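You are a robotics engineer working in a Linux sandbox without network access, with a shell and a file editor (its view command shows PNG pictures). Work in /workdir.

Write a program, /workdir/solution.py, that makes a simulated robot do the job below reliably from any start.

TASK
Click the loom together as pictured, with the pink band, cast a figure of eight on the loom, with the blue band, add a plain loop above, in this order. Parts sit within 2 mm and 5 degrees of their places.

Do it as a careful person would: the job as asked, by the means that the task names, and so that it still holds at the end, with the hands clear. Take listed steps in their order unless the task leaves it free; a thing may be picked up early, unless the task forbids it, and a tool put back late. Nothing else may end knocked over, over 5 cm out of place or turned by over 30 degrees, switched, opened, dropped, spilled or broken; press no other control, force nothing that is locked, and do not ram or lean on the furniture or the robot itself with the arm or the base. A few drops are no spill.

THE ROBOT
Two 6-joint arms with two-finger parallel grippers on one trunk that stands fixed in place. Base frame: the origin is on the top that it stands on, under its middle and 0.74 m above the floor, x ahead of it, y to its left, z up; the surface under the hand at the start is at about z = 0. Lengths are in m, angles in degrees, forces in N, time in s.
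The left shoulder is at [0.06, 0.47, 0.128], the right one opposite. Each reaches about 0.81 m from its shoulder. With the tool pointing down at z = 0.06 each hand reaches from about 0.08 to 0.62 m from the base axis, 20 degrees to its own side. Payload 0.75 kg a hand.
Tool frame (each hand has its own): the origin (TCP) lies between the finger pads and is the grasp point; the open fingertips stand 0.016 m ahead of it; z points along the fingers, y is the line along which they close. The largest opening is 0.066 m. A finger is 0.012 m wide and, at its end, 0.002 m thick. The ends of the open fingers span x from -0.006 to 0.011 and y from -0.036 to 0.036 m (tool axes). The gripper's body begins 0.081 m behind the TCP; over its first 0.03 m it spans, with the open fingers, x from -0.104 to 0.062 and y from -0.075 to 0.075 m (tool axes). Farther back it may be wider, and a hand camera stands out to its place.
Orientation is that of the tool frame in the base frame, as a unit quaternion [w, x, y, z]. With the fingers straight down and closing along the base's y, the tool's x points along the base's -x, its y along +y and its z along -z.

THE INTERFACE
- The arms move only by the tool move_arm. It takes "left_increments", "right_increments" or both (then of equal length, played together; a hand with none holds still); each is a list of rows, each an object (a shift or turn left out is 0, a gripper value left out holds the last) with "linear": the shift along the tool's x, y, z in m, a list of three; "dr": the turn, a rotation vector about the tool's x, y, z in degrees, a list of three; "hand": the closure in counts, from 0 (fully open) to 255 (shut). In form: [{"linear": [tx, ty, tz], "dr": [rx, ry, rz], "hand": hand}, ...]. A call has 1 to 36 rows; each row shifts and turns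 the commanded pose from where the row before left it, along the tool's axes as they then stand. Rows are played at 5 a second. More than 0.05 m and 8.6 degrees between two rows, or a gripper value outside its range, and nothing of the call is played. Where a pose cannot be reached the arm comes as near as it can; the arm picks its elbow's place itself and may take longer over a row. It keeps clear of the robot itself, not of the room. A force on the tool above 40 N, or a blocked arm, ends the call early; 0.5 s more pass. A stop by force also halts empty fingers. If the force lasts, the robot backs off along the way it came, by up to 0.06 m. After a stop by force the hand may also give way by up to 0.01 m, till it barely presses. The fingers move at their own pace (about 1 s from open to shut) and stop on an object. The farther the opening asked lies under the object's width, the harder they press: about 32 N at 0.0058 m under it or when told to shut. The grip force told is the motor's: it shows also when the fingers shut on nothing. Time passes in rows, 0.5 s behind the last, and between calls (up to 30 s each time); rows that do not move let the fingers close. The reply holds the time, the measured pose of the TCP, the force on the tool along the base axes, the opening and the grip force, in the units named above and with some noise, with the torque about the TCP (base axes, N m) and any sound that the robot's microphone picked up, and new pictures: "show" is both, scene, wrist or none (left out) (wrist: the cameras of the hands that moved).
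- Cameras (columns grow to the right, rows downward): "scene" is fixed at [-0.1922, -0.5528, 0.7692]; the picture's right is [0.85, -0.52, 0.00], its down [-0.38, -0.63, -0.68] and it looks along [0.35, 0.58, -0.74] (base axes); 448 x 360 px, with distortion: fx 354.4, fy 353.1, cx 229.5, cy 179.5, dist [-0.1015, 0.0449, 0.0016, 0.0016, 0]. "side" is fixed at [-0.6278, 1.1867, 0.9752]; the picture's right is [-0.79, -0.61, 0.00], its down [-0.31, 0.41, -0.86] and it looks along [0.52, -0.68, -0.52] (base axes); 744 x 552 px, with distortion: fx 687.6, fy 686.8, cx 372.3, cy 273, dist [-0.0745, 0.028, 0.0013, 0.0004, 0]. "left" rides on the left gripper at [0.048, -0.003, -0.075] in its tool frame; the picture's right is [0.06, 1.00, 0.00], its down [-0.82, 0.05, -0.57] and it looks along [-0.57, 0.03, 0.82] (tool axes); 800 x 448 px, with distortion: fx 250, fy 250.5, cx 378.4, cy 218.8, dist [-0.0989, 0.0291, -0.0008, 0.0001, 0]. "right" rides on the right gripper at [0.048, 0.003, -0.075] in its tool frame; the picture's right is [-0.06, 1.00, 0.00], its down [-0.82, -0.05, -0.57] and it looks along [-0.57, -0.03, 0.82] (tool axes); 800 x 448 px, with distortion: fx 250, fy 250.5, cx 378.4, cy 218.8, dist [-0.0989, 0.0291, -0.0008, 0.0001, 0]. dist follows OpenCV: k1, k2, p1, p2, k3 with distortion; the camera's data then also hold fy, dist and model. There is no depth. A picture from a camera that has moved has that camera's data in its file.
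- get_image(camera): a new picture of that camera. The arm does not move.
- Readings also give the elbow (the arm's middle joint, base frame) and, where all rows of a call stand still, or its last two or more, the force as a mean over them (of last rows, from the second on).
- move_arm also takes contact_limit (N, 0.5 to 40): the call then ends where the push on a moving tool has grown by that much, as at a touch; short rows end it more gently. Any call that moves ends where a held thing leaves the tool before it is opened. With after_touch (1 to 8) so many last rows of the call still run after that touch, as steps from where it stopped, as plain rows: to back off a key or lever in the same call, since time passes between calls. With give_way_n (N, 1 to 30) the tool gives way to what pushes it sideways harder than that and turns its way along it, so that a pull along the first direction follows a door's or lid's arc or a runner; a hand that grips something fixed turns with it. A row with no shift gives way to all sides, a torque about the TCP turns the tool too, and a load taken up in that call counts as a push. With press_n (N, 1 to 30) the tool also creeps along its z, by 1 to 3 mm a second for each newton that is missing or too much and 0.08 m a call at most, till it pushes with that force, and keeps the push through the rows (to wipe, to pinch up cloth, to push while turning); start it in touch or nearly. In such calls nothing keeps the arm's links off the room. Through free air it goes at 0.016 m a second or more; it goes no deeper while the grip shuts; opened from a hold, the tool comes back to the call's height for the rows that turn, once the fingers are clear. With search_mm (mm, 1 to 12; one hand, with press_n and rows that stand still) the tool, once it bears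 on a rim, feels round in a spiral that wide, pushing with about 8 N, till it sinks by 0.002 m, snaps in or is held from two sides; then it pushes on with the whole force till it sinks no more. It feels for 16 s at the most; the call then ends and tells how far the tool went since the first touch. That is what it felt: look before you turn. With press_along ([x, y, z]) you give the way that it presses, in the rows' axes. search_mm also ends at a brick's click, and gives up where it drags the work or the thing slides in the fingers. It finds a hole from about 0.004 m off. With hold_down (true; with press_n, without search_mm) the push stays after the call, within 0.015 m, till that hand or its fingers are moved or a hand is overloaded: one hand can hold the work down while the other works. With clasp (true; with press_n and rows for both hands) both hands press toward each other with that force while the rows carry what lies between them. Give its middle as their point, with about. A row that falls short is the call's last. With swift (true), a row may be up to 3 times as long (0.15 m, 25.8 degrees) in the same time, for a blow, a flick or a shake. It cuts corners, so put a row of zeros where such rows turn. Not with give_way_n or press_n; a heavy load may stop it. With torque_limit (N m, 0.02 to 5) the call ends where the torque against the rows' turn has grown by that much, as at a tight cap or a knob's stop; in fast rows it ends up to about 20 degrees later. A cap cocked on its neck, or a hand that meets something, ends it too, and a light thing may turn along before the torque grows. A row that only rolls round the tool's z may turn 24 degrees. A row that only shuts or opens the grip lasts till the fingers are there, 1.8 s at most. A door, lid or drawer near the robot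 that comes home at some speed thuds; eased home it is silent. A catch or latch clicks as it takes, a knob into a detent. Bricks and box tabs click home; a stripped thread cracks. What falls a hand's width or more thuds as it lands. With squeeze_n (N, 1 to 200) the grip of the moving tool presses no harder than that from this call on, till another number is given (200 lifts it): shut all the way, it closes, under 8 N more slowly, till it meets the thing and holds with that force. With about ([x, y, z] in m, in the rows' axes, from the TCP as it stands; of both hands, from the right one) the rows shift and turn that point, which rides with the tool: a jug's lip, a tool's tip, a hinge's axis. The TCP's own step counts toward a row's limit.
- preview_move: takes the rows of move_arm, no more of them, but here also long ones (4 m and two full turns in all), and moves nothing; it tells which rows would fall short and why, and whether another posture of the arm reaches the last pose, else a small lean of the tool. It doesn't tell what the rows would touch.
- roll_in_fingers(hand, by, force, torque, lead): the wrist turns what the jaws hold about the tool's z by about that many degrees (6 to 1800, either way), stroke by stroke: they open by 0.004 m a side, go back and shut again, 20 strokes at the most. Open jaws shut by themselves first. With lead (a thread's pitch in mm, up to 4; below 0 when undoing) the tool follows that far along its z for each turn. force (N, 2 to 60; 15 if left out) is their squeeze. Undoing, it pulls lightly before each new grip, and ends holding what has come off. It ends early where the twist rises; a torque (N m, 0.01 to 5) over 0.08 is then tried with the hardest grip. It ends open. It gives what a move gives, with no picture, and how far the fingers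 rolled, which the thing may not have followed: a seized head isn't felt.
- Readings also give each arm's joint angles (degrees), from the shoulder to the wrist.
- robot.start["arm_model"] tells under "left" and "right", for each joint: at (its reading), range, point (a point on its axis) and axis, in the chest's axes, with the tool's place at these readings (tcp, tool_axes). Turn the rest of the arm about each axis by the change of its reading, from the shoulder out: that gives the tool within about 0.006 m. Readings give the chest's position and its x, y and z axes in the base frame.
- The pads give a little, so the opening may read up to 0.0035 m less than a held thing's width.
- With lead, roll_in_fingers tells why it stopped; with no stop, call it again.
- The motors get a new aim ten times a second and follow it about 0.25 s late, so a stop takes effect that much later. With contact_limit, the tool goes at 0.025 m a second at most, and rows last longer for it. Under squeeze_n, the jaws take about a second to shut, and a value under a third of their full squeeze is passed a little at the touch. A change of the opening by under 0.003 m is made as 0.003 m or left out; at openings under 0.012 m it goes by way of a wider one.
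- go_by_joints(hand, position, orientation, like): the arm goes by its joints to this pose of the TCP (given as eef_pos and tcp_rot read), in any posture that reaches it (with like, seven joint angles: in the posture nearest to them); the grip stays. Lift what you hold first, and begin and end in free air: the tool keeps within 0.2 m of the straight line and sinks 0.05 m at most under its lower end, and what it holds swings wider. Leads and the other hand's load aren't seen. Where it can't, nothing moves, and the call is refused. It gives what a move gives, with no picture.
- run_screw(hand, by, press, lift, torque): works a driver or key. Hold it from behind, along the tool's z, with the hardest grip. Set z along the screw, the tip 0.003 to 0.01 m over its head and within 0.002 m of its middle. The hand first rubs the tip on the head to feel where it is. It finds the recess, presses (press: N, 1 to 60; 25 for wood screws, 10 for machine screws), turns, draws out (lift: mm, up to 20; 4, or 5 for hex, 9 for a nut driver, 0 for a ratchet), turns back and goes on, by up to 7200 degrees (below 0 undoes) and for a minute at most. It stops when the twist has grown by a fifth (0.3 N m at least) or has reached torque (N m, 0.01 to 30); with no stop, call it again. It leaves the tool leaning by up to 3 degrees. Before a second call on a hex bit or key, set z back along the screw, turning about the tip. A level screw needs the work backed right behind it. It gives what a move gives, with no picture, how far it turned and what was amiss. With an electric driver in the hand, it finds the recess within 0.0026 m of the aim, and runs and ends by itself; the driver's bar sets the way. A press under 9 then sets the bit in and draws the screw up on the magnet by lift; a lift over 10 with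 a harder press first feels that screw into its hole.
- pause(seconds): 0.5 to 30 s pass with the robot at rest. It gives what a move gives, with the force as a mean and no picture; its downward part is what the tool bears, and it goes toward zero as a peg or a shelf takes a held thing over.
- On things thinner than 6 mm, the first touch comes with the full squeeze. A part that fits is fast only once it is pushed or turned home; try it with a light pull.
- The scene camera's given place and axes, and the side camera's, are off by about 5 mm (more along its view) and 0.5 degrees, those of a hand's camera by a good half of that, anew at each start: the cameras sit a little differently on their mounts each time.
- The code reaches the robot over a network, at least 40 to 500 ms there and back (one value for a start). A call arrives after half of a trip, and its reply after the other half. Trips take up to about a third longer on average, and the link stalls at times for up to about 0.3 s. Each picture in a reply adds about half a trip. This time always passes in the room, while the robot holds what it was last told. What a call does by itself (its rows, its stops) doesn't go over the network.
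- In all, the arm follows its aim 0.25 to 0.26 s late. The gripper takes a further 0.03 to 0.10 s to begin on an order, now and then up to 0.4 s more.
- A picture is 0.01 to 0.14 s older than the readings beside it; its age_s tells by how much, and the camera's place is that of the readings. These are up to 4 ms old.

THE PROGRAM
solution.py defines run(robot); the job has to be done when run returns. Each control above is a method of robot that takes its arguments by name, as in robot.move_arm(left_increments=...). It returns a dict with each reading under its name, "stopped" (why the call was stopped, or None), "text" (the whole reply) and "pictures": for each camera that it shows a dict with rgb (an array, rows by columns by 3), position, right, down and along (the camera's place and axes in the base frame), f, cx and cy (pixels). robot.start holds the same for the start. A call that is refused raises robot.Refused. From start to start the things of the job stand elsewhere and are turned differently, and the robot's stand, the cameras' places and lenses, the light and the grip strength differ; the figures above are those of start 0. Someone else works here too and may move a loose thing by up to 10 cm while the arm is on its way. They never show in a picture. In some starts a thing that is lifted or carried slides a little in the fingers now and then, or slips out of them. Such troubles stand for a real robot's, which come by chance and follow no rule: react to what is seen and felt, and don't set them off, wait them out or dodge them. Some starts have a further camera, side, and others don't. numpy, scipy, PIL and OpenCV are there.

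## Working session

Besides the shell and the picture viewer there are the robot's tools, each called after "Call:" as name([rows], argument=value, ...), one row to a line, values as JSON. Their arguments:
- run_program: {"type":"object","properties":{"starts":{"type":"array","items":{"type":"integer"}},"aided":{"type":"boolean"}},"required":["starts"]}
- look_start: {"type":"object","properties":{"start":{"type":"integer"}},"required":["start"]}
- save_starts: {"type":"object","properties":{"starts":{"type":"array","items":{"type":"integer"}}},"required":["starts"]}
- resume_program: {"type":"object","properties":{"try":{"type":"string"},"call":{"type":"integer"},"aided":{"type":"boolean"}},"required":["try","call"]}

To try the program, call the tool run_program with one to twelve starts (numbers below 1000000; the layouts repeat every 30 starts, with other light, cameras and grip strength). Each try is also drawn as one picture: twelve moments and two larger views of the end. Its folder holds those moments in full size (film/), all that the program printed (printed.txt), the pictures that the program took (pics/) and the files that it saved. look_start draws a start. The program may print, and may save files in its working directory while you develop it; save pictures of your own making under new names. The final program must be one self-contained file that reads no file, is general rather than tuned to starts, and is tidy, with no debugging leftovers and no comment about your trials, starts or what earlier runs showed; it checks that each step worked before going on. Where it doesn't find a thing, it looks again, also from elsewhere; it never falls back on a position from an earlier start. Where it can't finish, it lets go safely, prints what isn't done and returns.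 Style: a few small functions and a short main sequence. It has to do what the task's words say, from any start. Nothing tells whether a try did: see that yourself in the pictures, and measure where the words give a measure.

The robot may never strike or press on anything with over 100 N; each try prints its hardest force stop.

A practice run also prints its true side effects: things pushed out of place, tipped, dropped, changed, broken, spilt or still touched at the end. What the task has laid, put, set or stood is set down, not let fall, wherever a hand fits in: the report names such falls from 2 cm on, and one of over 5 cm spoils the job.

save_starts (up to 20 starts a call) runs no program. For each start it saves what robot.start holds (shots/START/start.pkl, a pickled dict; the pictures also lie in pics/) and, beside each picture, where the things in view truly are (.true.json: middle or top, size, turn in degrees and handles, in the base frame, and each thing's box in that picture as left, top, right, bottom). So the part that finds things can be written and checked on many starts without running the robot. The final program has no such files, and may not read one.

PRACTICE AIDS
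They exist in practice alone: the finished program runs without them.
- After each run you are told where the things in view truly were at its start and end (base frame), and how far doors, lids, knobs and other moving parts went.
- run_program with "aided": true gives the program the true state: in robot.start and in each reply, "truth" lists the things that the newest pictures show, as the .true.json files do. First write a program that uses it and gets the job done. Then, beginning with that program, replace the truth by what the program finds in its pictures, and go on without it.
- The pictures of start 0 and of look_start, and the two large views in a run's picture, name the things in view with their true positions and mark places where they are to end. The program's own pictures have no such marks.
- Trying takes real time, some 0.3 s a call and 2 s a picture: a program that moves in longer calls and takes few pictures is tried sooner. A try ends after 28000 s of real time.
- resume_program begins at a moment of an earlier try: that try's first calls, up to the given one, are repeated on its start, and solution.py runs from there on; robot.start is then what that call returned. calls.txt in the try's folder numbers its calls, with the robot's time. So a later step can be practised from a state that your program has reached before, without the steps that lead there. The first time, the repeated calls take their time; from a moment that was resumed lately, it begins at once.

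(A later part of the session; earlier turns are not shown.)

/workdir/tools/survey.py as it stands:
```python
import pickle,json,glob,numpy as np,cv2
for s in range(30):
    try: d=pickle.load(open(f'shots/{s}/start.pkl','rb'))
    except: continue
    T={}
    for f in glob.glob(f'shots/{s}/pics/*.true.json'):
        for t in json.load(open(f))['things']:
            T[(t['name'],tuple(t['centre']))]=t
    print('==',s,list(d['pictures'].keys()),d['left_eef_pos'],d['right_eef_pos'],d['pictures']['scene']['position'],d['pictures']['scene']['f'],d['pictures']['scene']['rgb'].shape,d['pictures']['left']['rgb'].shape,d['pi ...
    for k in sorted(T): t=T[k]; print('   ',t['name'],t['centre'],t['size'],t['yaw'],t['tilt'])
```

```bash
cd /workdir; sed -i "s/t\['size'\],t\['yaw'\],t\['tilt'\]/t.get('size'),t.get('yaw'),t.get('tilt'), {a:b for a,b in t.items() if a not in ('name','centre','size','yaw','tilt','box','foot_top_z')}/; s/tuple(t\['centre'\])/tuple(t.get('centre',t.get('top',[0])))/; s/t\['name'\],t\['centre'\]/t['name'],t.get('centre')/" tools/survey.py; python3 tools/survey.py > v/survey.txt; grep == v/survey.txt; grep -v == v/survey.txt | awk '{print $1,$2}' | sed 's/\[.*//' | sort | uniq -c; grep "loom board" v/survey.txt; grep -v -E "==|loom board|peg bar|cross piece" v/survey.txt
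```

```text
== 0 ['scene', 'right', 'left', 'side'] [0.2894, 0.2051, 0.2907] [0.3446, -0.0796, 0.2117] [-0.1922 -0.5528  0.7692] 354.4 (360, 448, 3) (448, 800, 3) 250.0 [0.06, 0.47, -0.048] [-0.0, -0.0001, 0.1281]
== 1 ['scene', 'right', 'left', 'side'] [0.3963, 0.4694, 0.274] [0.4144, -0.4336, 0.2789] [-0.3179  0.5088  0.8781] 440.6 (360, 448, 3) (448, 800, 3) 250.0 [0.06, 0.47, -0.048] [-0.0001, 0.0001, 0.1279]
== 2 ['scene', 'right', 'left', 'side'] [0.3124, 0.1677, 0.2514] [0.334, -0.1174, 0.2127] [-0.2434 -0.4153  0.8945] 326.4 (360, 448, 3) (448, 800, 3) 250.0 [0.06, 0.47, -0.048] [0.0001, -0.0001, 0.1281]
== 3 ['scene', 'right', 'left', 'side'] [0.2897, 0.0174, 0.2114] [0.3822, -0.3455, 0.2732] [-0.5141  0.6524  0.9379] 440.6 (360, 448, 3) (448, 800, 3) 250.0 [0.06, 0.47, -0.048] [0.0, 0.0, 0.128]
== 4 ['scene', 'right', 'left', 'side'] [0.2754, 0.2235, 0.3153] [0.3479, -0.0663, 0.2117] [-0.2776 -0.5338  0.7083] 395.8 (360, 448, 3) (448, 800, 3) 250.0 [0.06, 0.47, -0.048] [-0.0, -0.0, 0.128]
== 5 ['scene', 'right', 'left', 'side'] [0.2955, 0.196, 0.2705] [0.348, -0.0654, 0.2121] [0.5606 0.6654 0.7713] 349.6 (360, 448, 3) (448, 800, 3) 250.0 [0.06, 0.47, -0.048] [0.0002, -0.0, 0.1279]
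== 6 ['scene', 'right', 'left', 'side'] [0.3559, 0.22, 0.2136] [0.3512, -0.0451, 0.2113] [-0.2562 -0.4345  0.9192] 355.8 (360, 448, 3) (448, 800, 3) 250.0 [0.06, 0.47, -0.048] [-0.0001, -0.0, 0.1279]
== 7 ['scene', 'right', 'left', 'side'] [0.3478, 0.0687, 0.2119] [0.4099, -0.289, 0.2143] [-0.2289  0.4089  0.8052] 385.8 (360, 448, 3) (448, 800, 3) 250.0 [0.06, 0.47, -0.048] [0.0002, 0.0003, 0.128]
== 8 ['scene', 'right', 'left', 'side'] [0.397, 0.4694, 0.2688] [0.3949, -0.4212, 0.2733] [-0.2931  0.5456  0.9104] 349.9 (360, 448, 3) (448, 800, 3) 250.0 [0.06, 0.47, -0.048] [-0.0, -0.0001, 0.128]
== 9 ['scene', 'right', 'left', 'side'] [0.3302, 0.1282, 0.2131] [0.3383, -0.1051, 0.2397] [-0.4208  0.6721  1.1371] 440.6 (360, 448, 3) (448, 800, 3) 250.0 [0.06, 0.47, -0.048] [-0.0001, -0.0001, 0.1282]
== 10 ['scene', 'right', 'left', 'side'] [0.3194, 0.1536, 0.2357] [0.3445, -0.0808, 0.2121] [-0.2684  0.6603  0.612 ] 338.1 (360, 448, 3) (448, 800, 3) 250.0 [0.06, 0.47, -0.048] [0.0, -0.0001, 0.1278]
== 11 ['scene', 'right', 'left', 'side'] [0.3524, 0.0389, 0.2119] [0.328, -0.2599, 0.2501] [-0.3377 -0.5008  0.8905] 357.5 (360, 448, 3) (448, 800, 3) 250.0 [0.06, 0.47, -0.048] [-0.0001, -0.0001, 0.1278]
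== 12 ['scene', 'right', 'left', 'side'] [0.3306, 0.1282, 0.2133] [0.3096, -0.1718, 0.2437] [-0.1891  0.7452  1.1075] 440.6 (360, 448, 3) (448, 800, 3) 250.0 [0.06, 0.47, -0.048] [0.0, -0.0001, 0.128]
== 13 ['scene', 'right', 'left', 'side'] [0.3311, 0.1258, 0.2131] [0.3396, -0.1003, 0.2128] [-0.4274  0.7226  1.1105] 440.6 (360, 448, 3) (448, 800, 3) 250.0 [0.06, 0.47, -0.048] [0.0001, -0.0, 0.128]
== 14 ['scene', 'right', 'left', 'side'] [0.2897, 0.0016, 0.2116] [0.3169, -0.2734, 0.2991] [-0.1788  0.6047  1.1188] 440.6 (360, 448, 3) (448, 800, 3) 250.0 [0.06, 0.47, -0.048] [0.0001, -0.0, 0.1279]
== 15 ['scene', 'right', 'left', 'side'] [0.3138, 0.2779, 0.3361] [0.3503, -0.0523, 0.212] [-0.1006 -0.4181  0.9167] 344.2 (360, 448, 3) (448, 800, 3) 250.0 [0.06, 0.47, -0.048] [-0.0, 0.0, 0.1281]
== 16 ['scene', 'right', 'left', 'side'] [0.3418, 0.0927, 0.2128] [0.3061, -0.1779, 0.2708] [-0.255   0.5318  0.8072] 352.2 (360, 448, 3) (448, 800, 3) 250.0 [0.06, 0.47, -0.048] [-0.0, 0.0001, 0.1279]
== 17 ['scene', 'right', 'left', 'side'] [0.3301, 0.1279, 0.2137] [0.318, -0.1555, 0.2743] [-0.4542  0.5153  0.6047] 351.5 (360, 448, 3) (448, 800, 3) 250.0 [0.06, 0.47, -0.048] [0.0, 0.0, 0.1279]
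== 18 ['scene', 'right', 'left', 'side'] [0.2778, 0.084, 0.2753] [0.2645, -0.1191, 0.2135] [-0.2015  0.4459  0.7685] 376.6 (360, 448, 3) (448, 800, 3) 250.0 [0.06, 0.47, -0.048] [0.0001, -0.0, 0.1281]
== 19 ['scene', 'right', 'left', 'side'] [0.334, 0.1177, 0.2131] [0.3554, -0.22, 0.2139] [-0.2838 -0.5229  0.7941] 354.2 (360, 448, 3) (448, 800, 3) 250.0 [0.06, 0.47, -0.048] [-0.0002, -0.0, 0.1281]
== 20 ['scene', 'right', 'left', 'side'] [0.4007, 0.2669, 0.2136] [0.3456, -0.0795, 0.2123] [-0.2614 -0.4622  0.7415] 440.6 (360, 448, 3) (448, 800, 3) 250.0 [0.06, 0.47, -0.048] [-0.0, -0.0, 0.1281]
== 21 ['scene', 'right', 'left', 'side'] [0.3727, 0.1909, 0.2133] [0.2786, -0.0805, 0.2572] [ 0.5913 -0.5008  0.786 ] 360.8 (360, 448, 3) (448, 800, 3) 250.0 [0.06, 0.47, -0.048] [-0.0, -0.0, 0.128]
== 22 ['scene', 'right', 'left', 'side'] [0.3389, 0.1016, 0.2131] [0.2906, -0.2029, 0.307] [-0.1864  0.4053  0.9805] 353.6 (360, 448, 3) (448, 800, 3) 250.0 [0.06, 0.47, -0.048] [-0.0, -0.0001, 0.128]
== 23 ['scene', 'right', 'left', 'side'] [0.3521, 0.039, 0.2111] [0.2757, -0.2232, 0.3134] [-0.3162  0.5631  0.6929] 353.9 (360, 448, 3) (448, 800, 3) 250.0 [0.06, 0.47, -0.048] [0.0001, 0.0001, 0.1281]
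== 24 ['scene', 'right', 'left', 'side'] [0.3965, 0.47, 0.2889] [0.3646, -0.3366, 0.293] [-0.1623  0.5171  0.968 ] 397.2 (360, 448, 3) (448, 800, 3) 250.0 [0.06, 0.47, -0.048] [-0.0001, 0.0, 0.1281]
== 25 ['scene', 'right', 'left', 'side'] [0.34, 0.2432, 0.258] [0.3488, -0.0613, 0.2115] [-0.1953  0.4573  0.9211] 436.9 (360, 448, 3) (448, 800, 3) 250.0 [0.06, 0.47, -0.048] [0.0001, 0.0001, 0.1278]
== 26 ['scene', 'right', 'left', 'side'] [0.2884, 0.2058, 0.2934] [0.3447, -0.0823, 0.2123] [0.4846 0.7641 0.6889] 388.2 (360, 448, 3) (448, 800, 3) 250.0 [0.06, 0.47, -0.048] [-0.0001, 0.0, 0.1281]
== 27 ['scene', 'right', 'left', 'side'] [0.284, 0.2121, 0.289] [0.286, -0.0488, 0.2692] [0.5779 0.4221 0.8909] 324.8 (360, 448, 3) (448, 800, 3) 250.0 [0.06, 0.47, -0.048] [-0.0001, -0.0001, 0.1279]
== 28 ['scene', 'right', 'left', 'side'] [0.3096, 0.1728, 0.2782] [0.3403, -0.0968, 0.2129] [-0.3601 -0.5177  0.6236] 440.6 (360, 448, 3) (448, 800, 3) 250.0 [0.06, 0.47, -0.048] [0.0001, 0.0001, 0.128]
== 29 ['scene', 'right', 'left', 'side'] [0.3246, 0.1426, 0.2709] [0.2727, -0.0982, 0.2136] [-0.3766 -0.4187  0.6985] 413.2 (360, 448, 3) (448, 800, 3) 250.0 [0.06, 0.47, -0.048] [0.0, -0.0001, 0.128]
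      4 blue band
     30 cast-on chart
    120 cross piece
     28 leaflet 
     30 loom board
      6 notebook 
    120 peg bar
      3 pink band
    loom board [0.185, -0.03, 0.009] [0.324, 0.084, 0.017] -90.0 0 {}
    loom board [0.235, -0.13, 0.009] [0.324, 0.084, 0.017] -90.0 0 {}
    loom board [0.235, 0.02, 0.009] [0.324, 0.084, 0.017] -90.0 0 {}
    loom board [0.285, -0.13, 0.009] [0.324, 0.084, 0.017] -90.0 0 {}
    loom board [0.235, 0.02, 0.009] [0.324, 0.084, 0.017] -90.0 0 {}
    loom board [0.285, 0.02, 0.009] [0.324, 0.084, 0.017] -90.0 0 {}
    loom board [0.235, 0.02, 0.009] [0.324, 0.084, 0.017] -90.0 0 {}
    loom board [0.285, -0.08, 0.009] [0.324, 0.084, 0.017] -90.0 0 {}
    loom board [0.185, -0.13, 0.009] [0.324, 0.084, 0.017] -90.0 0 {}
    loom board [0.285, 0.07, 0.009] [0.324, 0.084, 0.017] -90.0 0 {}
    loom board [0.285, 0.07, 0.009] [0.324, 0.084, 0.017] -90.0 0 {}
    loom board [0.185, -0.03, 0.009] [0.324, 0.084, 0.017] -90.0 0 {}
    loom board [0.285, -0.03, 0.009] [0.324, 0.084, 0.017] -90.0 0 {}
    loom board [0.285, 0.02, 0.009] [0.324, 0.084, 0.017] -90.0 0 {}
    loom board [0.235, -0.08, 0.009] [0.324, 0.084, 0.017] -90.0 0 {}
    loom board [0.185, 0.02, 0.009] [0.324, 0.084, 0.017] -90.0 0 {}
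    loom board [0.285, -0.03, 0.009] [0.324, 0.084, 0.017] -90.0 0 {}
    loom board [0.135, -0.08, 0.009] [0.324, 0.084, 0.017] -90.0 0 {}
    loom board [0.235, -0.08, 0.009] [0.324, 0.084, 0.017] -90.0 0 {}
    loom board [0.235, 0.02, 0.009] [0.324, 0.084, 0.017] -90.0 0 {}
    loom board [0.235, 0.07, 0.009] [0.324, 0.084, 0.017] -90.0 0 {}
    loom board [0.285, 0.07, 0.009] [0.324, 0.084, 0.017] -90.0 0 {}
    loom board [0.235, -0.03, 0.009] [0.324, 0.084, 0.017] -90.0 0 {}
    loom board [0.235, -0.08, 0.009] [0.324, 0.084, 0.017] -90.0 0 {}
    loom board [0.185, -0.08, 0.009] [0.324, 0.084, 0.017] -90.0 0 {}
    loom board [0.235, 0.02, 0.009] [0.324, 0.084, 0.017] -90.0 0 {}
    loom board [0.285, 0.07, 0.009] [0.324, 0.084, 0.017] -90.0 0 {}
    loom board [0.235, 0.02, 0.009] [0.324, 0.084, 0.017] -90.0 0 {}
    loom board [0.235, 0.02, 0.009] [0.324, 0.084, 0.017] -90.0 0 {}
    loom board [0.235, 0.02, 0.009] [0.324, 0.084, 0.017] -90.0 0 {}
    cast-on chart [0.449, -0.25, 0.089] [0.3, 0.133, 0.179] -90.0 0 {}
    leaflet [0.505, 0.191, 0.133] [0.42, 0.193, 0.265] -93.0 0 {}
    cast-on chart [0.499, -0.35, 0.089] [0.3, 0.133, 0.179] -90.0 0 {}
    notebook [0.535, -0.69, 0.007] [0.155, 0.21, 0.013] -82.0 0 {}
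    cast-on chart [0.499, -0.2, 0.089] [0.3, 0.133, 0.179] -90.0 0 {}
    leaflet [0.555, 0.193, 0.133] [0.42, 0.193, 0.265] -92.0 0 {}
    cast-on chart [0.549, -0.35, 0.089] [0.3, 0.133, 0.179] -90.0 0 {}
    leaflet [0.61, 0.037, 0.133] [0.42, 0.193, 0.265] -89.0 0 {}
    cast-on chart [0.499, -0.2, 0.089] [0.3, 0.133, 0.179] -90.0 0 {}
    leaflet [0.542, 0.216, 0.133] [0.42, 0.193, 0.265] -89.0 0 {}
    cast-on chart [0.549, -0.2, 0.089] [0.3, 0.133, 0.179] -90.0 0 {}
    leaflet [0.598, 0.263, 0.133] [0.42, 0.193, 0.265] -93.0 0 {}
    blue band [0.345, -0.006, 0.015] None None None {'corners': [[0.345, 0.002, 0.014], [0.345, -0.015, 0.016], [0.345, -0.015, 0.016], [0.345, 0.002, 0.014]], 'top_z': 0.023}
    cast-on chart [0.499, -0.2, 0.089] [0.3, 0.133, 0.179] -90.0 0 {}
    leaflet [0.532, 0.219, 0.133] [0.42, 0.193, 0.265] -88.0 0 {}
    cast-on chart [0.549, -0.3, 0.089] [0.3, 0.133, 0.179] -90.0 0 {}
    leaflet [0.548, 0.187, 0.133] [0.42, 0.193, 0.265] -79.0 0 {}
    notebook [0.585, -0.64, 0.007] [0.155, 0.21, 0.013] -82.0 0 {}
    blue band [0.295, -0.156, 0.015] None None None {'corners': [[0.295, -0.148, 0.014], [0.295, -0.165, 0.016], [0.295, -0.165, 0.016], [0.295, -0.148, 0.014]], 'top_z': 0.023}
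    cast-on chart [0.449, -0.35, 0.089] [0.3, 0.133, 0.179] -90.0 0 {}
    notebook [0.485, -0.69, 0.007] [0.155, 0.21, 0.013] -82.0 0 {}
    pink band [0.295, -0.104, 0.015] None None None {'corners': [[0.295, -0.096, 0.014], [0.295, -0.113, 0.016], [0.295, -0.113, 0.016], [0.295, -0.096, 0.014]], 'top_z': 0.023}
    cast-on chart [0.549, -0.15, 0.089] [0.3, 0.133, 0.179] -90.0 0 {}
    leaflet [0.566, 0.294, 0.133] [0.42, 0.193, 0.265] -85.0 0 {}
    cast-on chart [0.549, -0.15, 0.089] [0.3, 0.133, 0.179] -90.0 0 {}
    leaflet [0.547, 0.279, 0.133] [0.42, 0.193, 0.265] -79.0 0 {}
    cast-on chart [0.449, -0.25, 0.089] [0.3, 0.133, 0.179] -90.0 0 {}
    leaflet [0.503, 0.145, 0.133] [0.42, 0.193, 0.265] -90.0 0 {}
    notebook [0.485, -0.59, 0.007] [0.155, 0.21, 0.013] -82.0 0 {}
    cast-on chart [0.549, -0.25, 0.089] [0.3, 0.133, 0.179] -90.0 0 {}
    leaflet [0.592, 0.209, 0.133] [0.42, 0.193, 0.265] -87.0 0 {}
    cast-on chart [0.549, -0.2, 0.089] [0.3, 0.133, 0.179] -90.0 0 {}
    leaflet [0.616, 0.239, 0.133] [0.42, 0.193, 0.265] -92.0 0 {}
    cast-on chart [0.499, -0.3, 0.089] [0.3, 0.133, 0.179] -90.0 0 {}
    leaflet [0.568, 0.078, 0.133] [0.42, 0.193, 0.265] -89.0 0 {}
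    cast-on chart [0.449, -0.2, 0.089] [0.3, 0.133, 0.179] -90.0 0 {}
    leaflet [0.489, 0.265, 0.133] [0.42, 0.193, 0.265] -85.0 0 {}
    cast-on chart [0.549, -0.25, 0.089] [0.3, 0.133, 0.179] -90.0 0 {}
    leaflet [0.556, 0.153, 0.133] [0.42, 0.193, 0.265] -92.0 0 {}
    blue band [0.245, -0.106, 0.015] None None None {'corners': [[0.245, -0.098, 0.014], [0.245, -0.115, 0.016], [0.245, -0.115, 0.016], [0.245, -0.098, 0.014]], 'top_z': 0.023}
    cast-on chart [0.399, -0.3, 0.089] [0.3, 0.133, 0.179] -90.0 0 {}
    leaflet [0.453, 0.086, 0.133] [0.42, 0.193, 0.265] -92.0 0 {}
    pink band [0.245, -0.054, 0.015] None None None {'corners': [[0.245, -0.046, 0.014], [0.245, -0.063, 0.016], [0.245, -0.063, 0.016], [0.245, -0.046, 0.014]], 'top_z': 0.023}
    cast-on chart [0.499, -0.3, 0.089] [0.3, 0.133, 0.179] -90.0 0 {}
    leaflet [0.526, 0.13, 0.133] [0.42, 0.193, 0.265] -88.0 0 {}
    cast-on chart [0.499, -0.2, 0.089] [0.3, 0.133, 0.179] -90.0 0 {}
    leaflet [0.554, 0.246, 0.133] [0.42, 0.193, 0.265] -91.0 0 {}
    notebook [0.535, -0.54, 0.007] [0.155, 0.21, 0.013] -82.0 0 {}
    cast-on chart [0.499, -0.15, 0.089] [0.3, 0.133, 0.179] -90.0 0 {}
    leaflet [0.535, 0.231, 0.133] [0.42, 0.193, 0.265] -90.0 0 {}
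    cast-on chart [0.549, -0.15, 0.089] [0.3, 0.133, 0.179] -90.0 0 {}
    leaflet [0.61, 0.274, 0.133] [0.42, 0.193, 0.265] -87.0 0 {}
    cast-on chart [0.499, -0.25, 0.089] [0.3, 0.133, 0.179] -90.0 0 {}
    leaflet [0.559, 0.179, 0.133] [0.42, 0.193, 0.265] -89.0 0 {}
    cast-on chart [0.499, -0.3, 0.089] [0.3, 0.133, 0.179] -90.0 0 {}
    leaflet [0.514, 0.197, 0.133] [0.42, 0.193, 0.265] -86.0 0 {}
    blue band [0.295, -0.106, 0.015] None None None {'corners': [[0.295, -0.098, 0.014], [0.295, -0.115, 0.016], [0.295, -0.115, 0.016], [0.295, -0.098, 0.014]], 'top_z': 0.023}
    cast-on chart [0.449, -0.3, 0.089] [0.3, 0.133, 0.179] -90.0 0 {}
    leaflet [0.501, 0.121, 0.133] [0.42, 0.193, 0.265] -87.0 0 {}
    notebook [0.485, -0.64, 0.007] [0.155, 0.21, 0.013] -82.0 0 {}
    pink band [0.295, -0.054, 0.015] None None None {'corners': [[0.295, -0.046, 0.014], [0.295, -0.063, 0.016], [0.295, -0.063, 0.016], [0.295, -0.046, 0.014]], 'top_z': 0.023}
    cast-on chart [0.499, -0.2, 0.089] [0.3, 0.133, 0.179] -90.0 0 {}
    leaflet [0.563, 0.21, 0.133] [0.42, 0.193, 0.265] -91.0 0 {}
    cast-on chart [0.549, -0.15, 0.089] [0.3, 0.133, 0.179] -90.0 0 {}
    leaflet [0.587, 0.24, 0.133] [0.42, 0.193, 0.265] -89.0 0 {}
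    cast-on chart [0.499, -0.2, 0.089] [0.3, 0.133, 0.179] -90.0 0 {}
    leaflet [0.543, 0.223, 0.133] [0.42, 0.193, 0.265] -85.0 0 {}
    cast-on chart [0.499, -0.2, 0.089] [0.3, 0.133, 0.179] -90.0 0 {}
    leaflet [0.528, 0.182, 0.133] [0.42, 0.193, 0.265] -92.0 0 {}
    cast-on chart [0.499, -0.2, 0.089] [0.3, 0.133, 0.179] -90.0 0 {}
    leaflet [0.533, 0.191, 0.133] [0.42, 0.193, 0.265] -92.0 0 {}
```

```bash
cd /workdir; cat > tools/mont.py <<'E'
import pickle,numpy as np,cv2,sys
cam=sys.argv[1]; a,b=int(sys.argv[2]),int(sys.argv[3]); n=int(sys.argv[4])
ims=[]
for s in range(a,b):
    d=pickle.load(open(f'shots/{s}/start.pkl','rb'))
    im=np.ascontiguousarray(d['pictures'][cam]['rgb'][...,::-1]); cv2.putText(im,str(s),(5,25),0,0.9,(0,0,255),2); ims.append(im)
while len(ims)%n: ims.append(ims[0]*0)
cv2.imwrite('v/m.png',np.vstack([np.hstack(ims[i:i+n]) for i in range(0,len(ims),n)]))
E
python3 tools/mont.py scene 0 12 4; cp v/m.png v/m1.png; python3 tools/mont.py scene 12 24 4; cp v/m.png v/m2.png; grep -A12 "== 6 " v/survey.txt >/dev/null; grep -E "peg bar|cross" v/survey.txt | awk '{print $1,$(NF-1)}' | sort | uniq -c
```

```text
    120 cross 0
      1 peg 84
    119 peg 92
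```

View /workdir/v/m1.png

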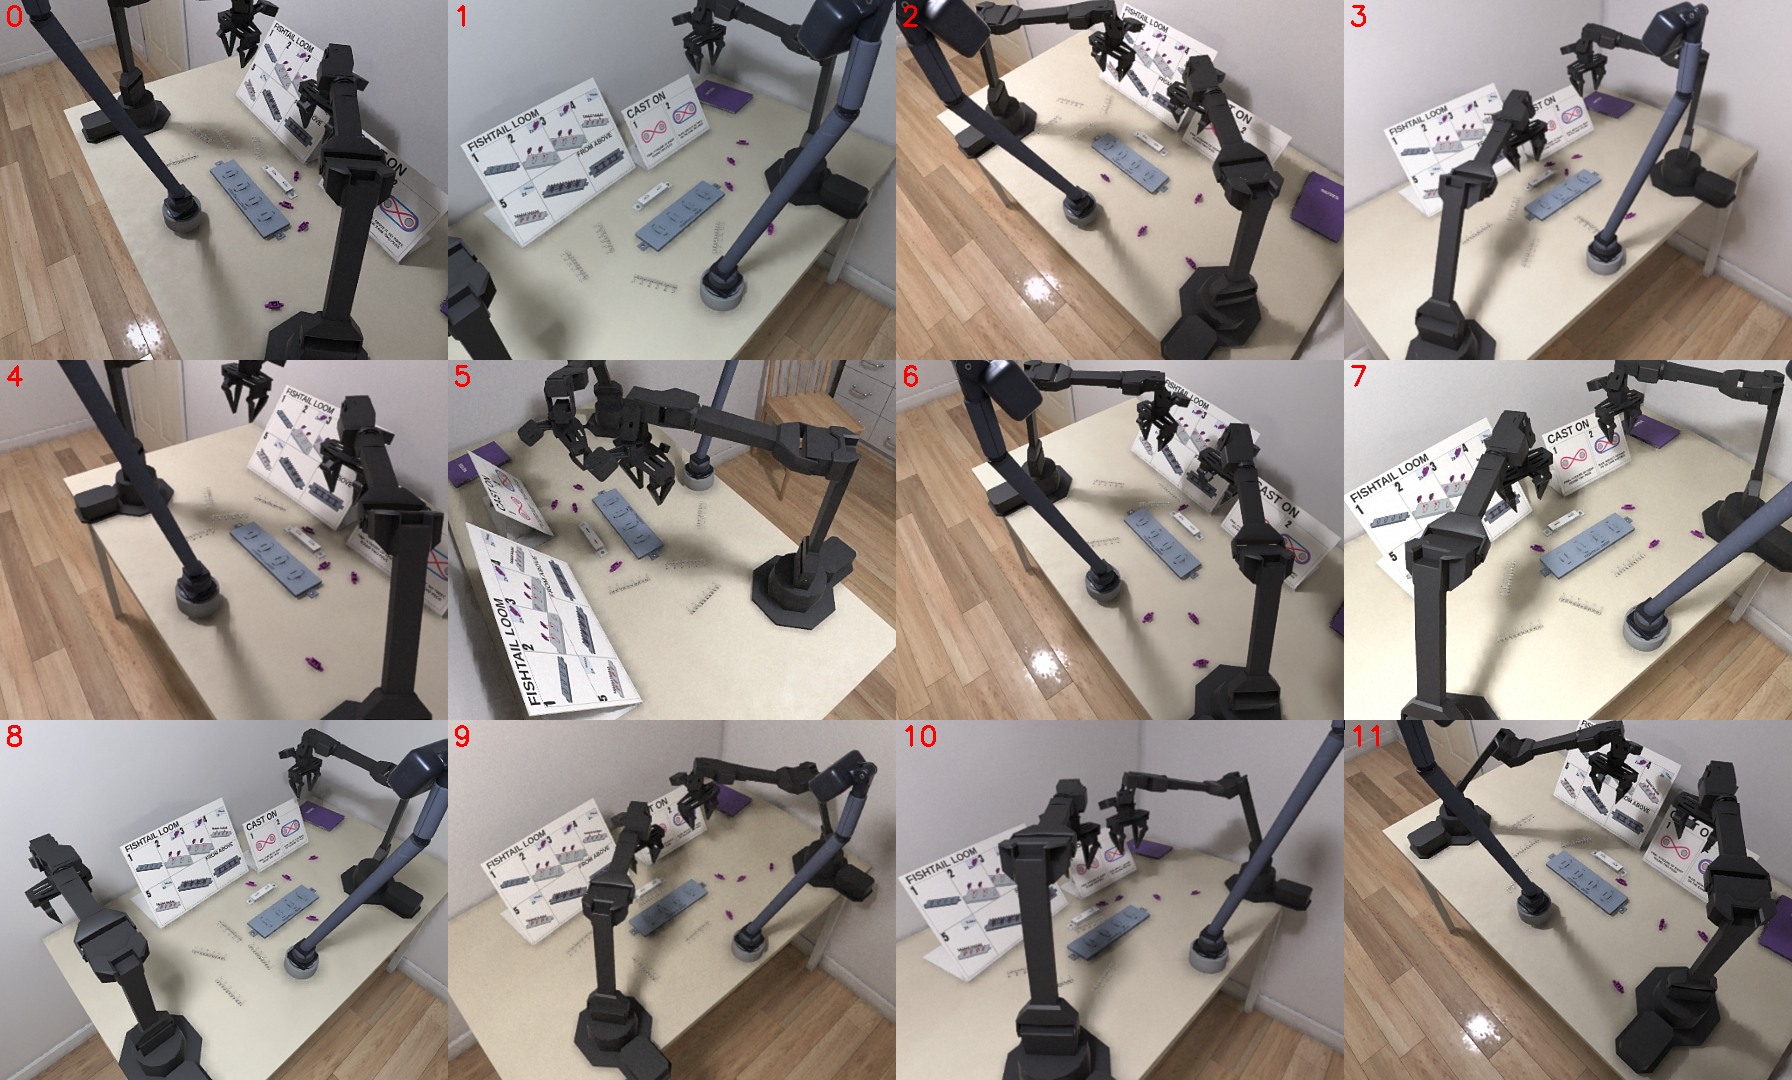

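```bash
cd /workdir; cat > tools/base0.py <<'E'
import numpy as np, cv2, pickle
from scipy.spatial.transform import Rotation as Rot
def q2R(q): return Rot.from_quat([q[1],q[2],q[3],q[0]]).as_matrix()
def rz(a): return Rot.from_euler('z',a,degrees=True).as_matrix()
def ry(a): return Rot.from_euler('y',a,degrees=True).as_matrix()
def rx(a): return Rot.from_euler('x',a,degrees=True).as_matrix()
DOWN=np.diag([-1.,1,-1])
class Arm:
    def __init__(s,robot,side):
        s.r=robot; s.side=side; s.take(robot.start); s.cp=s.p.copy(); s.cR=s.R.copy()
    def take(s,o):
        s.o=o; s.p=np.array(o[s.side+'_eef_pos']); s.R=q2R(o[s.side+'_tcp_rot']); s.w=o[s.side+'_width']; s.F=np.array(o[s.side+'_wrist_force'])
    def rows(s,p,R,hand=None,step=0.03,ang=8.0):
        rv=Rot.from_matrix(s.cR.T@R).as_rotvec(degrees=True)
        n=int(max(1,np.ceil(np.linalg.norm(p-s.cp)/step),np.ceil(np.linalg.norm(rv)/ang)))
        d=(p-s.cp)/n; out=[]
        for i in range(n):
            row={'linear':(s.cR.T@d).tolist(),'dr':(rv/n).tolist()}
            if hand is not None: row['hand']=hand
            out.append(row); s.cp=s.cp+d; s.cR=s.cR@Rot.from_rotvec(rv/n,degrees=True).as_matrix()
        return out
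    def go(s,p,R=None,hand=None,step=0.03,still=0,**kw):
        rows=s.rows(np.array(p,float),s.cR if R is None else R,hand,step)+[{}]*still
        while rows:
            o=s.r.move_arm(**{s.side+'_increments':rows[:36]},**(kw if len(rows)<=36 else {})); rows=rows[36:]
        s.take(o)
        print(s.side,'cmd',np.round(s.cp,4),'err mm',np.round((s.p-s.cp)*1e3,1),'rot',np.round(Rot.from_matrix(s.R@s.cR.T).as_rotvec(degrees=True),2),'F',s.F,'w',s.w,o['stopped'],'t',o['t'],o[s.side+'_joint angles'])
        return o
E
cat tools/base0.py > solution.py; cat >> solution.py <<'E'
def run(robot):
    L=Arm(robot,'left'); R=Arm(robot,'right')
    print(robot.start.get('truth'))
    for i in range(3): o=L.go(L.cp)
    print(o['text'])
    R.go([0.3,-0.35,0.25],DOWN)
    # leaflet
    for y in (0.07,0.19,0.31):
        L.go([0.36,y,0.2],ry(-35)@DOWN,show='wrist',still=2)
    for y in (0.33,0.23,0.13,0.05):
        L.go([0.42,y,0.25],ry(-35)@DOWN,show='wrist',still=2)
    for y in (0.05,0.15,0.25,0.33):
        L.go([0.38,y,0.16],ry(-35)@DOWN,show='wrist',still=2)
    L.go([0.25,0.1,0.15],DOWN,show='wrist',still=2)
    L.go([0.22,0.03,0.05],DOWN,show='wrist',still=2)
    L.go([0.19,0.0,0.035],DOWN,show='wrist',still=2)
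    L.go([0.3,0.0,0.05],DOWN,show='wrist',still=2)
    L.go([0.26,0.21,0.06],DOWN,show='wrist',still=2)
    L.go([0.26,0.21,0.025],DOWN,show='wrist',still=2)
    L.go([0.26,0.3,0.2],DOWN)
    R.go([0.38,-0.25,0.17],ry(-35)@DOWN,show='wrist',still=2)
    R.go([0.26,-0.19,0.1],DOWN,show='wrist',still=2)
    R.go([0.26,-0.19,0.03],DOWN,show='wrist',still=2)
    R.go([0.26,-0.19,0.2],DOWN,show='both',still=2)
E
```

```text
(no output)
```

Call:
run_program(starts=[0], aided=true)

```text
start 0: the program ran to its end; ended at 47 s after 26 calls; force stops 0; side effects: none; picture: runs/004_start0/film.png
truly, at the start (base frame, m): cross piece middle [0.259, -0.112, 0.005], turned -147.0 degrees; cross piece middle [0.063, -0.325, 0.005], turned 63.0 degrees; cross piece middle [0.353, -0.039, 0.005], turned -43.0 degrees; cross piece middle [0.254, -0.192, 0.005], turned 102.0 degrees; peg bar middle [0.09, 0.2, 0.004], turned 172.0 degrees; peg bar middle [0.325, 0.124, 0.004], turned -117.0 degrees; peg bar middle [0.196, 0.273, 0.004], turned -77.0 degrees; peg bar middle [0.254, 0.211, 0.004], turned 84.0 degrees; loom board middle [0.185, -0.03, 0.009], turned -90.0 degrees; cast-on chart middle [0.449, -0.25, 0.089], turned -90.0 degrees; leaflet middle [0.505, 0.191, 0.133], turned -93.0 degrees
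truly, at the end (base frame, m): cross piece middle [0.259, -0.112, 0.005], turned -147.0 degrees; cross piece middle [0.063, -0.325, 0.005], turned 63.0 degrees; cross piece middle [0.353, -0.039, 0.005], turned -43.0 degrees; cross piece middle [0.254, -0.192, 0.005], turned 102.0 degrees; peg bar middle [0.09, 0.2, 0.004], turned 172.0 degrees; peg bar middle [0.325, 0.124, 0.004], turned -117.0 degrees; peg bar middle [0.196, 0.273, 0.004], turned -77.0 degrees; peg bar middle [0.254, 0.211, 0.004], turned 84.0 degrees; loom board middle [0.185, -0.03, 0.009], turned -90.0 degrees; blue band middle [0.295, -0.056, 0.015]; cast-on chart middle [0.449, -0.25, 0.089], turned -90.0 degrees; leaflet middle [0.505, 0.191, 0.133], turned -93.0 degrees
t cmd [0.42 0.05 0.25] err mm [0.4 0.9 0.3] rot [-0.25 -0.02  0.04] F [-3.1  6.4 -3.6] w 0.0659 None t 17.5 [59.6, 26.9, 0.0, 54.4, -30.0, 80.5, 59.9]
left cmd [0.38 0.05 0.16] err mm [  1.3  -0.5 -14.7] rot [1.56 0.67 0.01] F [ 3.  -5.6  0.1] w 0.0659 None t 19.3 [63.8, 25.0, 0.0, 77.4, -34.2, 66.5, 74.3]
left cmd [0.38 0.15 0.16] err mm [-1.1 -2.  -8.9] rot [0.91 0.56 0.17] F [ 2.1 -4.4  0.7] w 0.0659 None t 21.1 [57.6, 8.3, 0.0, 101.3, -35.4, 56.6, 73.7]
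left cmd [0.38 0.25 0.16] err mm [-0.2 -1.9 -4.6] rot [0.58 0.45 0.06] F [ 2.5 -2.8 -0.1] w 0.0659 None t 22.9 [47.2, -6.3, 0.0, 118.3, -34.1, 48.6, 65.5]
left cmd [0.38 0.33 0.16] err mm [ 0.7 -1.4 -3. ] rot [0.11 0.56 0.03] F [ 3.  -2.6  0. ] w 0.0659 None t 24.5 [34.3, -16.3, 0.0, 128.0, -28.2, 42.4, 50.9]
left cmd [0.25 0.1  0.15] err mm [0.9 2.  1.2] rot [ 0.11 -0.46 -0.11] F [-1.   3.8 -1.4] w 0.0659 None t 27.4 [62.8, 11.8, 0.0, 89.4, -0.5, 78.6, 62.8]
left cmd [0.22 0.03 0.05] err mm [1.4 2.9 0.3] rot [ 0.57 -0.34 -0.11] F [-0.7  3.4  1.1] w 0.0659 None t 29.4 [69.9, 27.5, 0.0, 85.4, -0.5, 67.6, 70.0]
left cmd [0.19  0.    0.035] err mm [1.7 1.7 0.3] rot [ 0.34 -0.46 -0.11] F [-0.6  4.2 -0.5] w 0.0659 None t 30.8 [74.5, 32.2, 0.0, 80.4, -0.5, 67.6, 74.6]
left cmd [0.3  0.   0.05] err mm [-1.  -0.   1.8] rot [ 0.23 -0.46  0.  ] F [-2.9  4.4 -0.9] w 0.0659 None t 32.6 [63.2, 39.3, 0.0, 64.5, -0.5, 76.3, 63.3]
left cmd [0.26 0.21 0.06] err mm [-1.2 -1.7 -4.6] rot [ 1.03  0.46 -0.11] F [ 2.3 -2.7 -1.3] w 0.0659 None t 35.3 [53.0, 4.6, 0.0, 119.3, -0.4, 57.2, 53.0]
left cmd [0.26  0.21  0.025] err mm [ 0.8 -3.8  5. ] rot [-0.46 -0.57 -0.11] F [ 0.3 -0.6  2.7] w 0.0659 None t 36.8 [52.9, 7.0, 0.0, 121.9, -0.3, 50.4, 52.9]
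left cmd [0.26 0.3  0.2 ] err mm [-0.8 -0.9 -7.3] rot [ 0.8   0.57 -0.11] F [-0.4 -1.5 -2.1] w 0.0659 None t 38.8 [40.8, -17.2, 0.0, 114.8, -0.2, 83.3, 40.7]
right cmd [ 0.38 -0.25  0.17] err mm [-0.2 -0.5  7.1] rot [ 1.08 -0.38 -0.38] F [ 0.6 -0.2  2.2] w 0.0659 None t 41.0 [46.8, -8.8, 0.0, 117.0, -32.6, 50.3, 63.8]
right cmd [ 0.26 -0.19  0.1 ] err mm [-0.8 -2.1  3.4] rot [ 0.34 -0.46 -0.11] F [-1.9 -2.5 -0.3] w 0.0659 None t 43.2 [54.5, 1.4, 0.0, 112.9, -0.2, 65.2, 54.6]
right cmd [ 0.26 -0.19  0.03] err mm [2.1 3.  7.9] rot [ 0.92 -0.92  0.11] F [0.2 0.5 1.6] w 0.0659 None t 44.8 [54.5, 8.3, 0.0, 118.2, -0.2, 52.3, 54.5]
right cmd [ 0.26 -0.19  0.2 ] err mm [-0.3 -1.5 -8.2] rot [-1.03  0.57 -0.11] F [ 0.4 -0.5 -3. ] w 0.0659 None t 47.0 [54.4, -1.9, 0.0, 99.3, -0.1, 83.9, 54.5]
```

```bash
cd /workdir; ls runs/004_start0 runs/004_start0/pics | head -100; head -c 5000 runs/004_start0/printed.txt | tail -c 3000; cat runs/004_start0/calls.txt | head -5 | cut -c1-300
```

```text
runs/004_start0:
calls.txt
film
film.png
pics
printed.txt
solution.py

runs/004_start0/pics:
000_left.json
000_left.png
000_right.json
000_right.png
000_scene.json
000_scene.png
000_side.json
000_side.png
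005_left.json
005_left.png
007_left.json
007_left.png
008_left.json
008_left.png
009_left.json
009_left.png
011_left.json
011_left.png
012_left.json
012_left.png
013_left.json
013_left.png
015_left.json
015_left.png
016_left.json
016_left.png
017_left.json
017_left.png
019_left.json
019_left.png
020_left.json
020_left.png
021_left.json
021_left.png
023_left.json
023_left.png
024_left.json
024_left.png
025_left.json
025_left.png
027_left.json
027_left.png
029_right.json
029_right.png
031_right.json
031_right.png
032_right.json
032_right.png
033_right.json
033_right.png
033_scene.json
033_scene.png
49.1, -0.1, 0.0, 78.1, 0.1, 102.6, 49.0]
t: 2.3
left_eef_pos: [0.2892, 0.2048, 0.2907]
left_tcp_rot: [-0.004, 0.001, 1.0, 0.003]
left_wrist_force: [0.4, -0.1, -0.1]
left_mean force: [0.22, -0.2, 0.46]
left_wrist_torque: [0.05, -0.01, 0.01]
left_width: 0.0659
left_finger_force: 0.0
left_joint angles: [49.1, -0.1, 0.0, 78.1, 0.1, 102.6, 49.0]
left_elbow: [0.099, 0.4248, 0.428]
right_eef_pos: [0.3446, -0.0797, 0.2118]
right_tcp_rot: [-0.004, -0.001, 1.0, -0.006]
right_wrist_force: [-0.3, -1.1, -1.1]
right_mean force: [-0.5, -0.7, -0.44]
right_wrist_torque: [-0.03, -0.02, 0.01]
right_width: 0.0659
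right_finger_force: 0.0
right_joint angles: [53.9, 27.1, 0.0, 54.6, 0.0, 99.2, 53.7]
right_elbow: [0.1718, -0.3171, 0.3681]
left joints allow a turn about the tool's z of: [220.0, -120.0]
chest position: [-0.0, -0.0001, 0.1281]
chest axes: [[1.0, 0.0, 0.0], [0.0, 1.0, 0.0], [0.0, 0.0, 1.0]]
right cmd [ 0.3  -0.35  0.25] err mm [ 3.8  1.4 -2. ] rot [ 0.23  0.23 -0.11] F [3.5 0.7 1.3] w 0.0659 None t 4.9 [26.3, -16.3, 0.0, 103.4, 0.3, 93.1, 26.4]
left cmd [0.36 0.07 0.2 ] err mm [-0.6  2.9  3.4] rot [ 0.22 -0.02  0.07] F [-1.4  3.5  0.1] w 0.0659 None t 7.0 [65.0, 16.1, 0.0, 80.1, -33.4, 70.9, 72.7]
left cmd [0.36 0.19 0.2 ] err mm [ 0.6 -2.4 -5.8] rot [0.8  0.31 0.13] F [ 1.8 -4.6  2. ] w 0.0659 None t 8.8 [56.7, -1.9, 0.0, 105.7, -33.5, 60.7, 69.1]
left cmd [0.36 0.31 0.2 ] err mm [ 0.9 -2.4 -2.4] rot [0.22 0.45 0.07] F [ 2.2 -2.3  0.9] w 0.0659 None t 10.7 [41.0, -19.4, 0.0, 122.6, -28.0, 52.9, 53.3]
left cmd [0.42 0.33 0.25] err mm [-2.6 -0.2  0.6] rot [-0.55 -0.17 -0.17] F [-3.   0.8 -2.4] w 0.0659 None t 12.3 [29.7, -15.0, 0.0, 108.7, -19.5, 56.2, 36.2]
left cmd [0.42 0.23 0.25] err mm [-1.8  1.6  0.5] rot [-0.44 -0.02 -0.14] F [-2.3  2.6 -2.1] w 0.0659 None t 14.1 [44.2, -3.7, 0.0, 96.9, -26.4, 62.5, 51.4]
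left cmd [0.42 0.13 0.25] err mm [-1.9  1.9  0.2] rot [-0.18 -0.02 -0.18] F [-1.8  3.6 -2. ] w 0.0659 None t 15.9 [54.1, 11.1, 0.0, 78.4, -29.3, 70.6, 59.0]
left cmd [0.42 0.05 0.25] err mm [0.4 0.9 0.3] rot [-0.25 -0.02  0.04] F [-3.1  6.4 -3.6] w 0.0659 None t 17.5 [59.6, 26.9, 0.0, 54.4, -30.0, 80.5, 59.9]
left cmd [0.38 0.05 0.16] err mm [  1.3  -0.5 -14.7] rot [1.56 0.67 0.01] F [ 3.  -5.6  0.1] w 0.0659 None t 19.3 [63.8, 25.0, 0.0, 77.4, -34.2, 66.5, 74.3]
left cmd [0.38 0.15 0.16] err mm [-1.1 -2.  -8.9] rot [0.91 0.56 0.17] F [ 2.1 -4.4  0.7] w 0.0659 None t 21.1 [57.6, 8.3, 0.0, 101.3, -35.4, 56.6, 73.7]
left cmd [0.38 0.25 0.16] err mm [-0.2 -1.9 -4.6] rot [0.58 0.45 0.06] F [ 2.5 -2.8 -0.1] w 0.0659 None t 22.9 [47.2, -6.3, 0.0, 118.3, -34.1, 48.6, 65.5]
left cmd [0.38 0.33 0.16] err mm [ 0.7 -1.4 -3. ] rot [0.11 0.56 0.03] F [ 3.  -2.6  0. ] w 0.0659 None t 24.5 [34.3, -16.3, 0.0, 128.0, -28.2, 42.4, 50.9]
left cmd [0.25 0.1  0.15] err mm [0.9 2.  1.2] rot [ 0.11 -0.46 -0.11] F [-1.   3.8 -1.4] w 0.0659 None t 27.4 [62.8, 11.8, 0.0, 89.4, -0.5, 78.6, 62.8]
left cmd [0.22 0.03 0.05] err mm [1.4 2.9 0.3] rot [ 0.57 -0.34 -0.11] F [-0.7  3.1 0.8 s move_arm
2 1.6 s move_arm
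3 2.3 s move_arm
4 4.9 s move_arm
5 7.0 s move_arm
```

```bash
cd /workdir; cat > tools/grid.py <<'E'
import sys,cv2,numpy as np
# grid.py out ncols scale rot x0,y0,x1,y1 files...
out,n,sc,rot,box=sys.argv[1],int(sys.argv[2]),float(sys.argv[3]),int(sys.argv[4]),sys.argv[5]
ims=[]
for f in sys.argv[6:]:
    im=cv2.imread(f)
    if box!='-':
        x0,y0,x1,y1=map(int,box.split(',')); im=im[y0:y1,x0:x1]
    if rot: im=im[::-1,::-1]
    im=cv2.resize(im,None,fx=sc,fy=sc,interpolation=cv2.INTER_CUBIC if sc>1 else cv2.INTER_AREA)
    cv2.putText(im,f.split('/')[-1][:-4],(3,14),0,0.5,(0,0,255),1); ims.append(im)
H=max(i.shape[0] for i in ims);W=max(i.shape[1] for i in ims)
ims=[cv2.copyMakeBorder(i,0,H-i.shape[0],0,W-i.shape[1],0) for i in ims]
while len(ims)%n: ims.append(ims[0]*0)
cv2.imwrite(out,np.vstack([np.hstack(ims[i:i+n]) for i in range(0,len(ims),n)]))
E
P=runs/004_start0/pics; python3 tools/grid.py v/a.png 2 1 1 - $P/00{5,7,8}_left.png $P/01{1,5,6}_left.png
```

```text
(no output)
```

View /workdir/v/a.png

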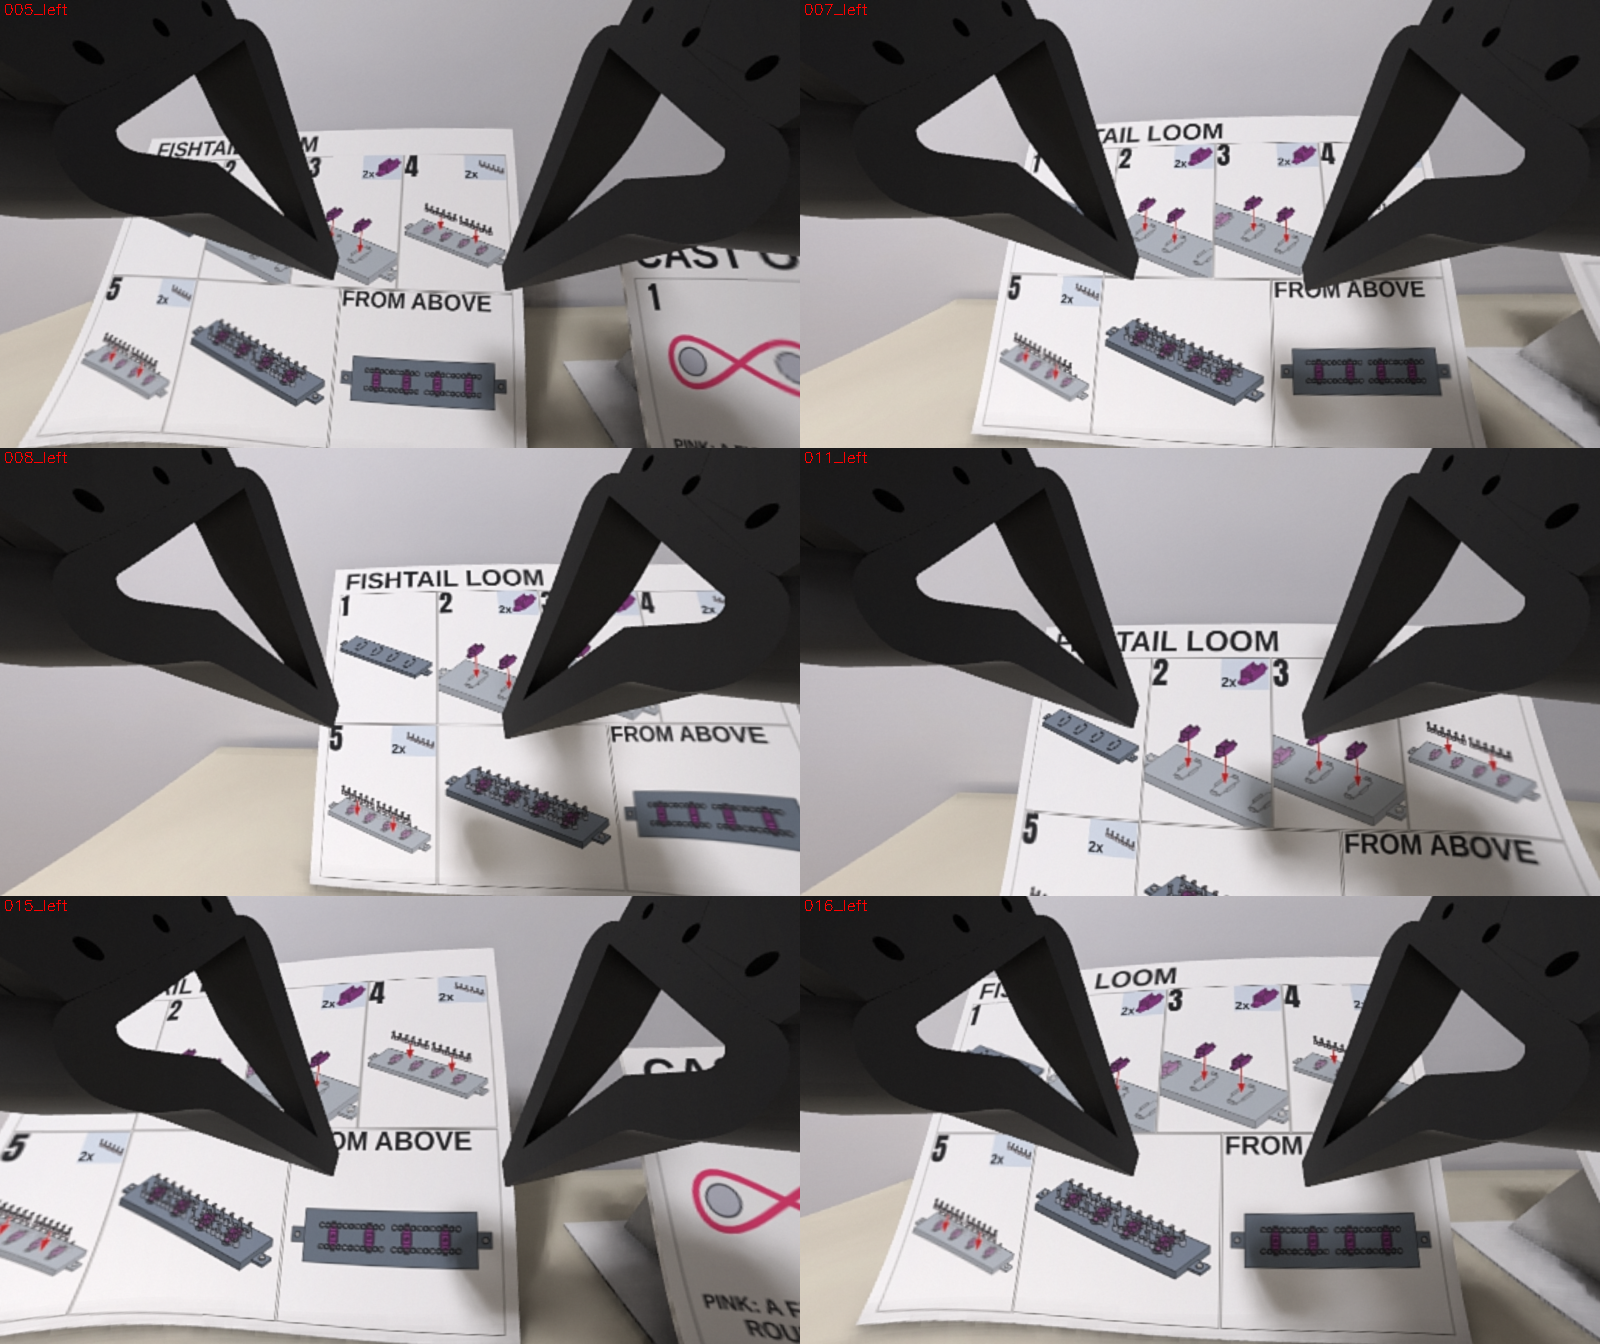

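```bash
cd /workdir; P=runs/004_start0/pics; python3 tools/grid.py v/a.png 2 1 1 - $P/0{19,20,21,23,24,25}_left.png $P/0{29,32}_right.png
```

```text
(no output)
```

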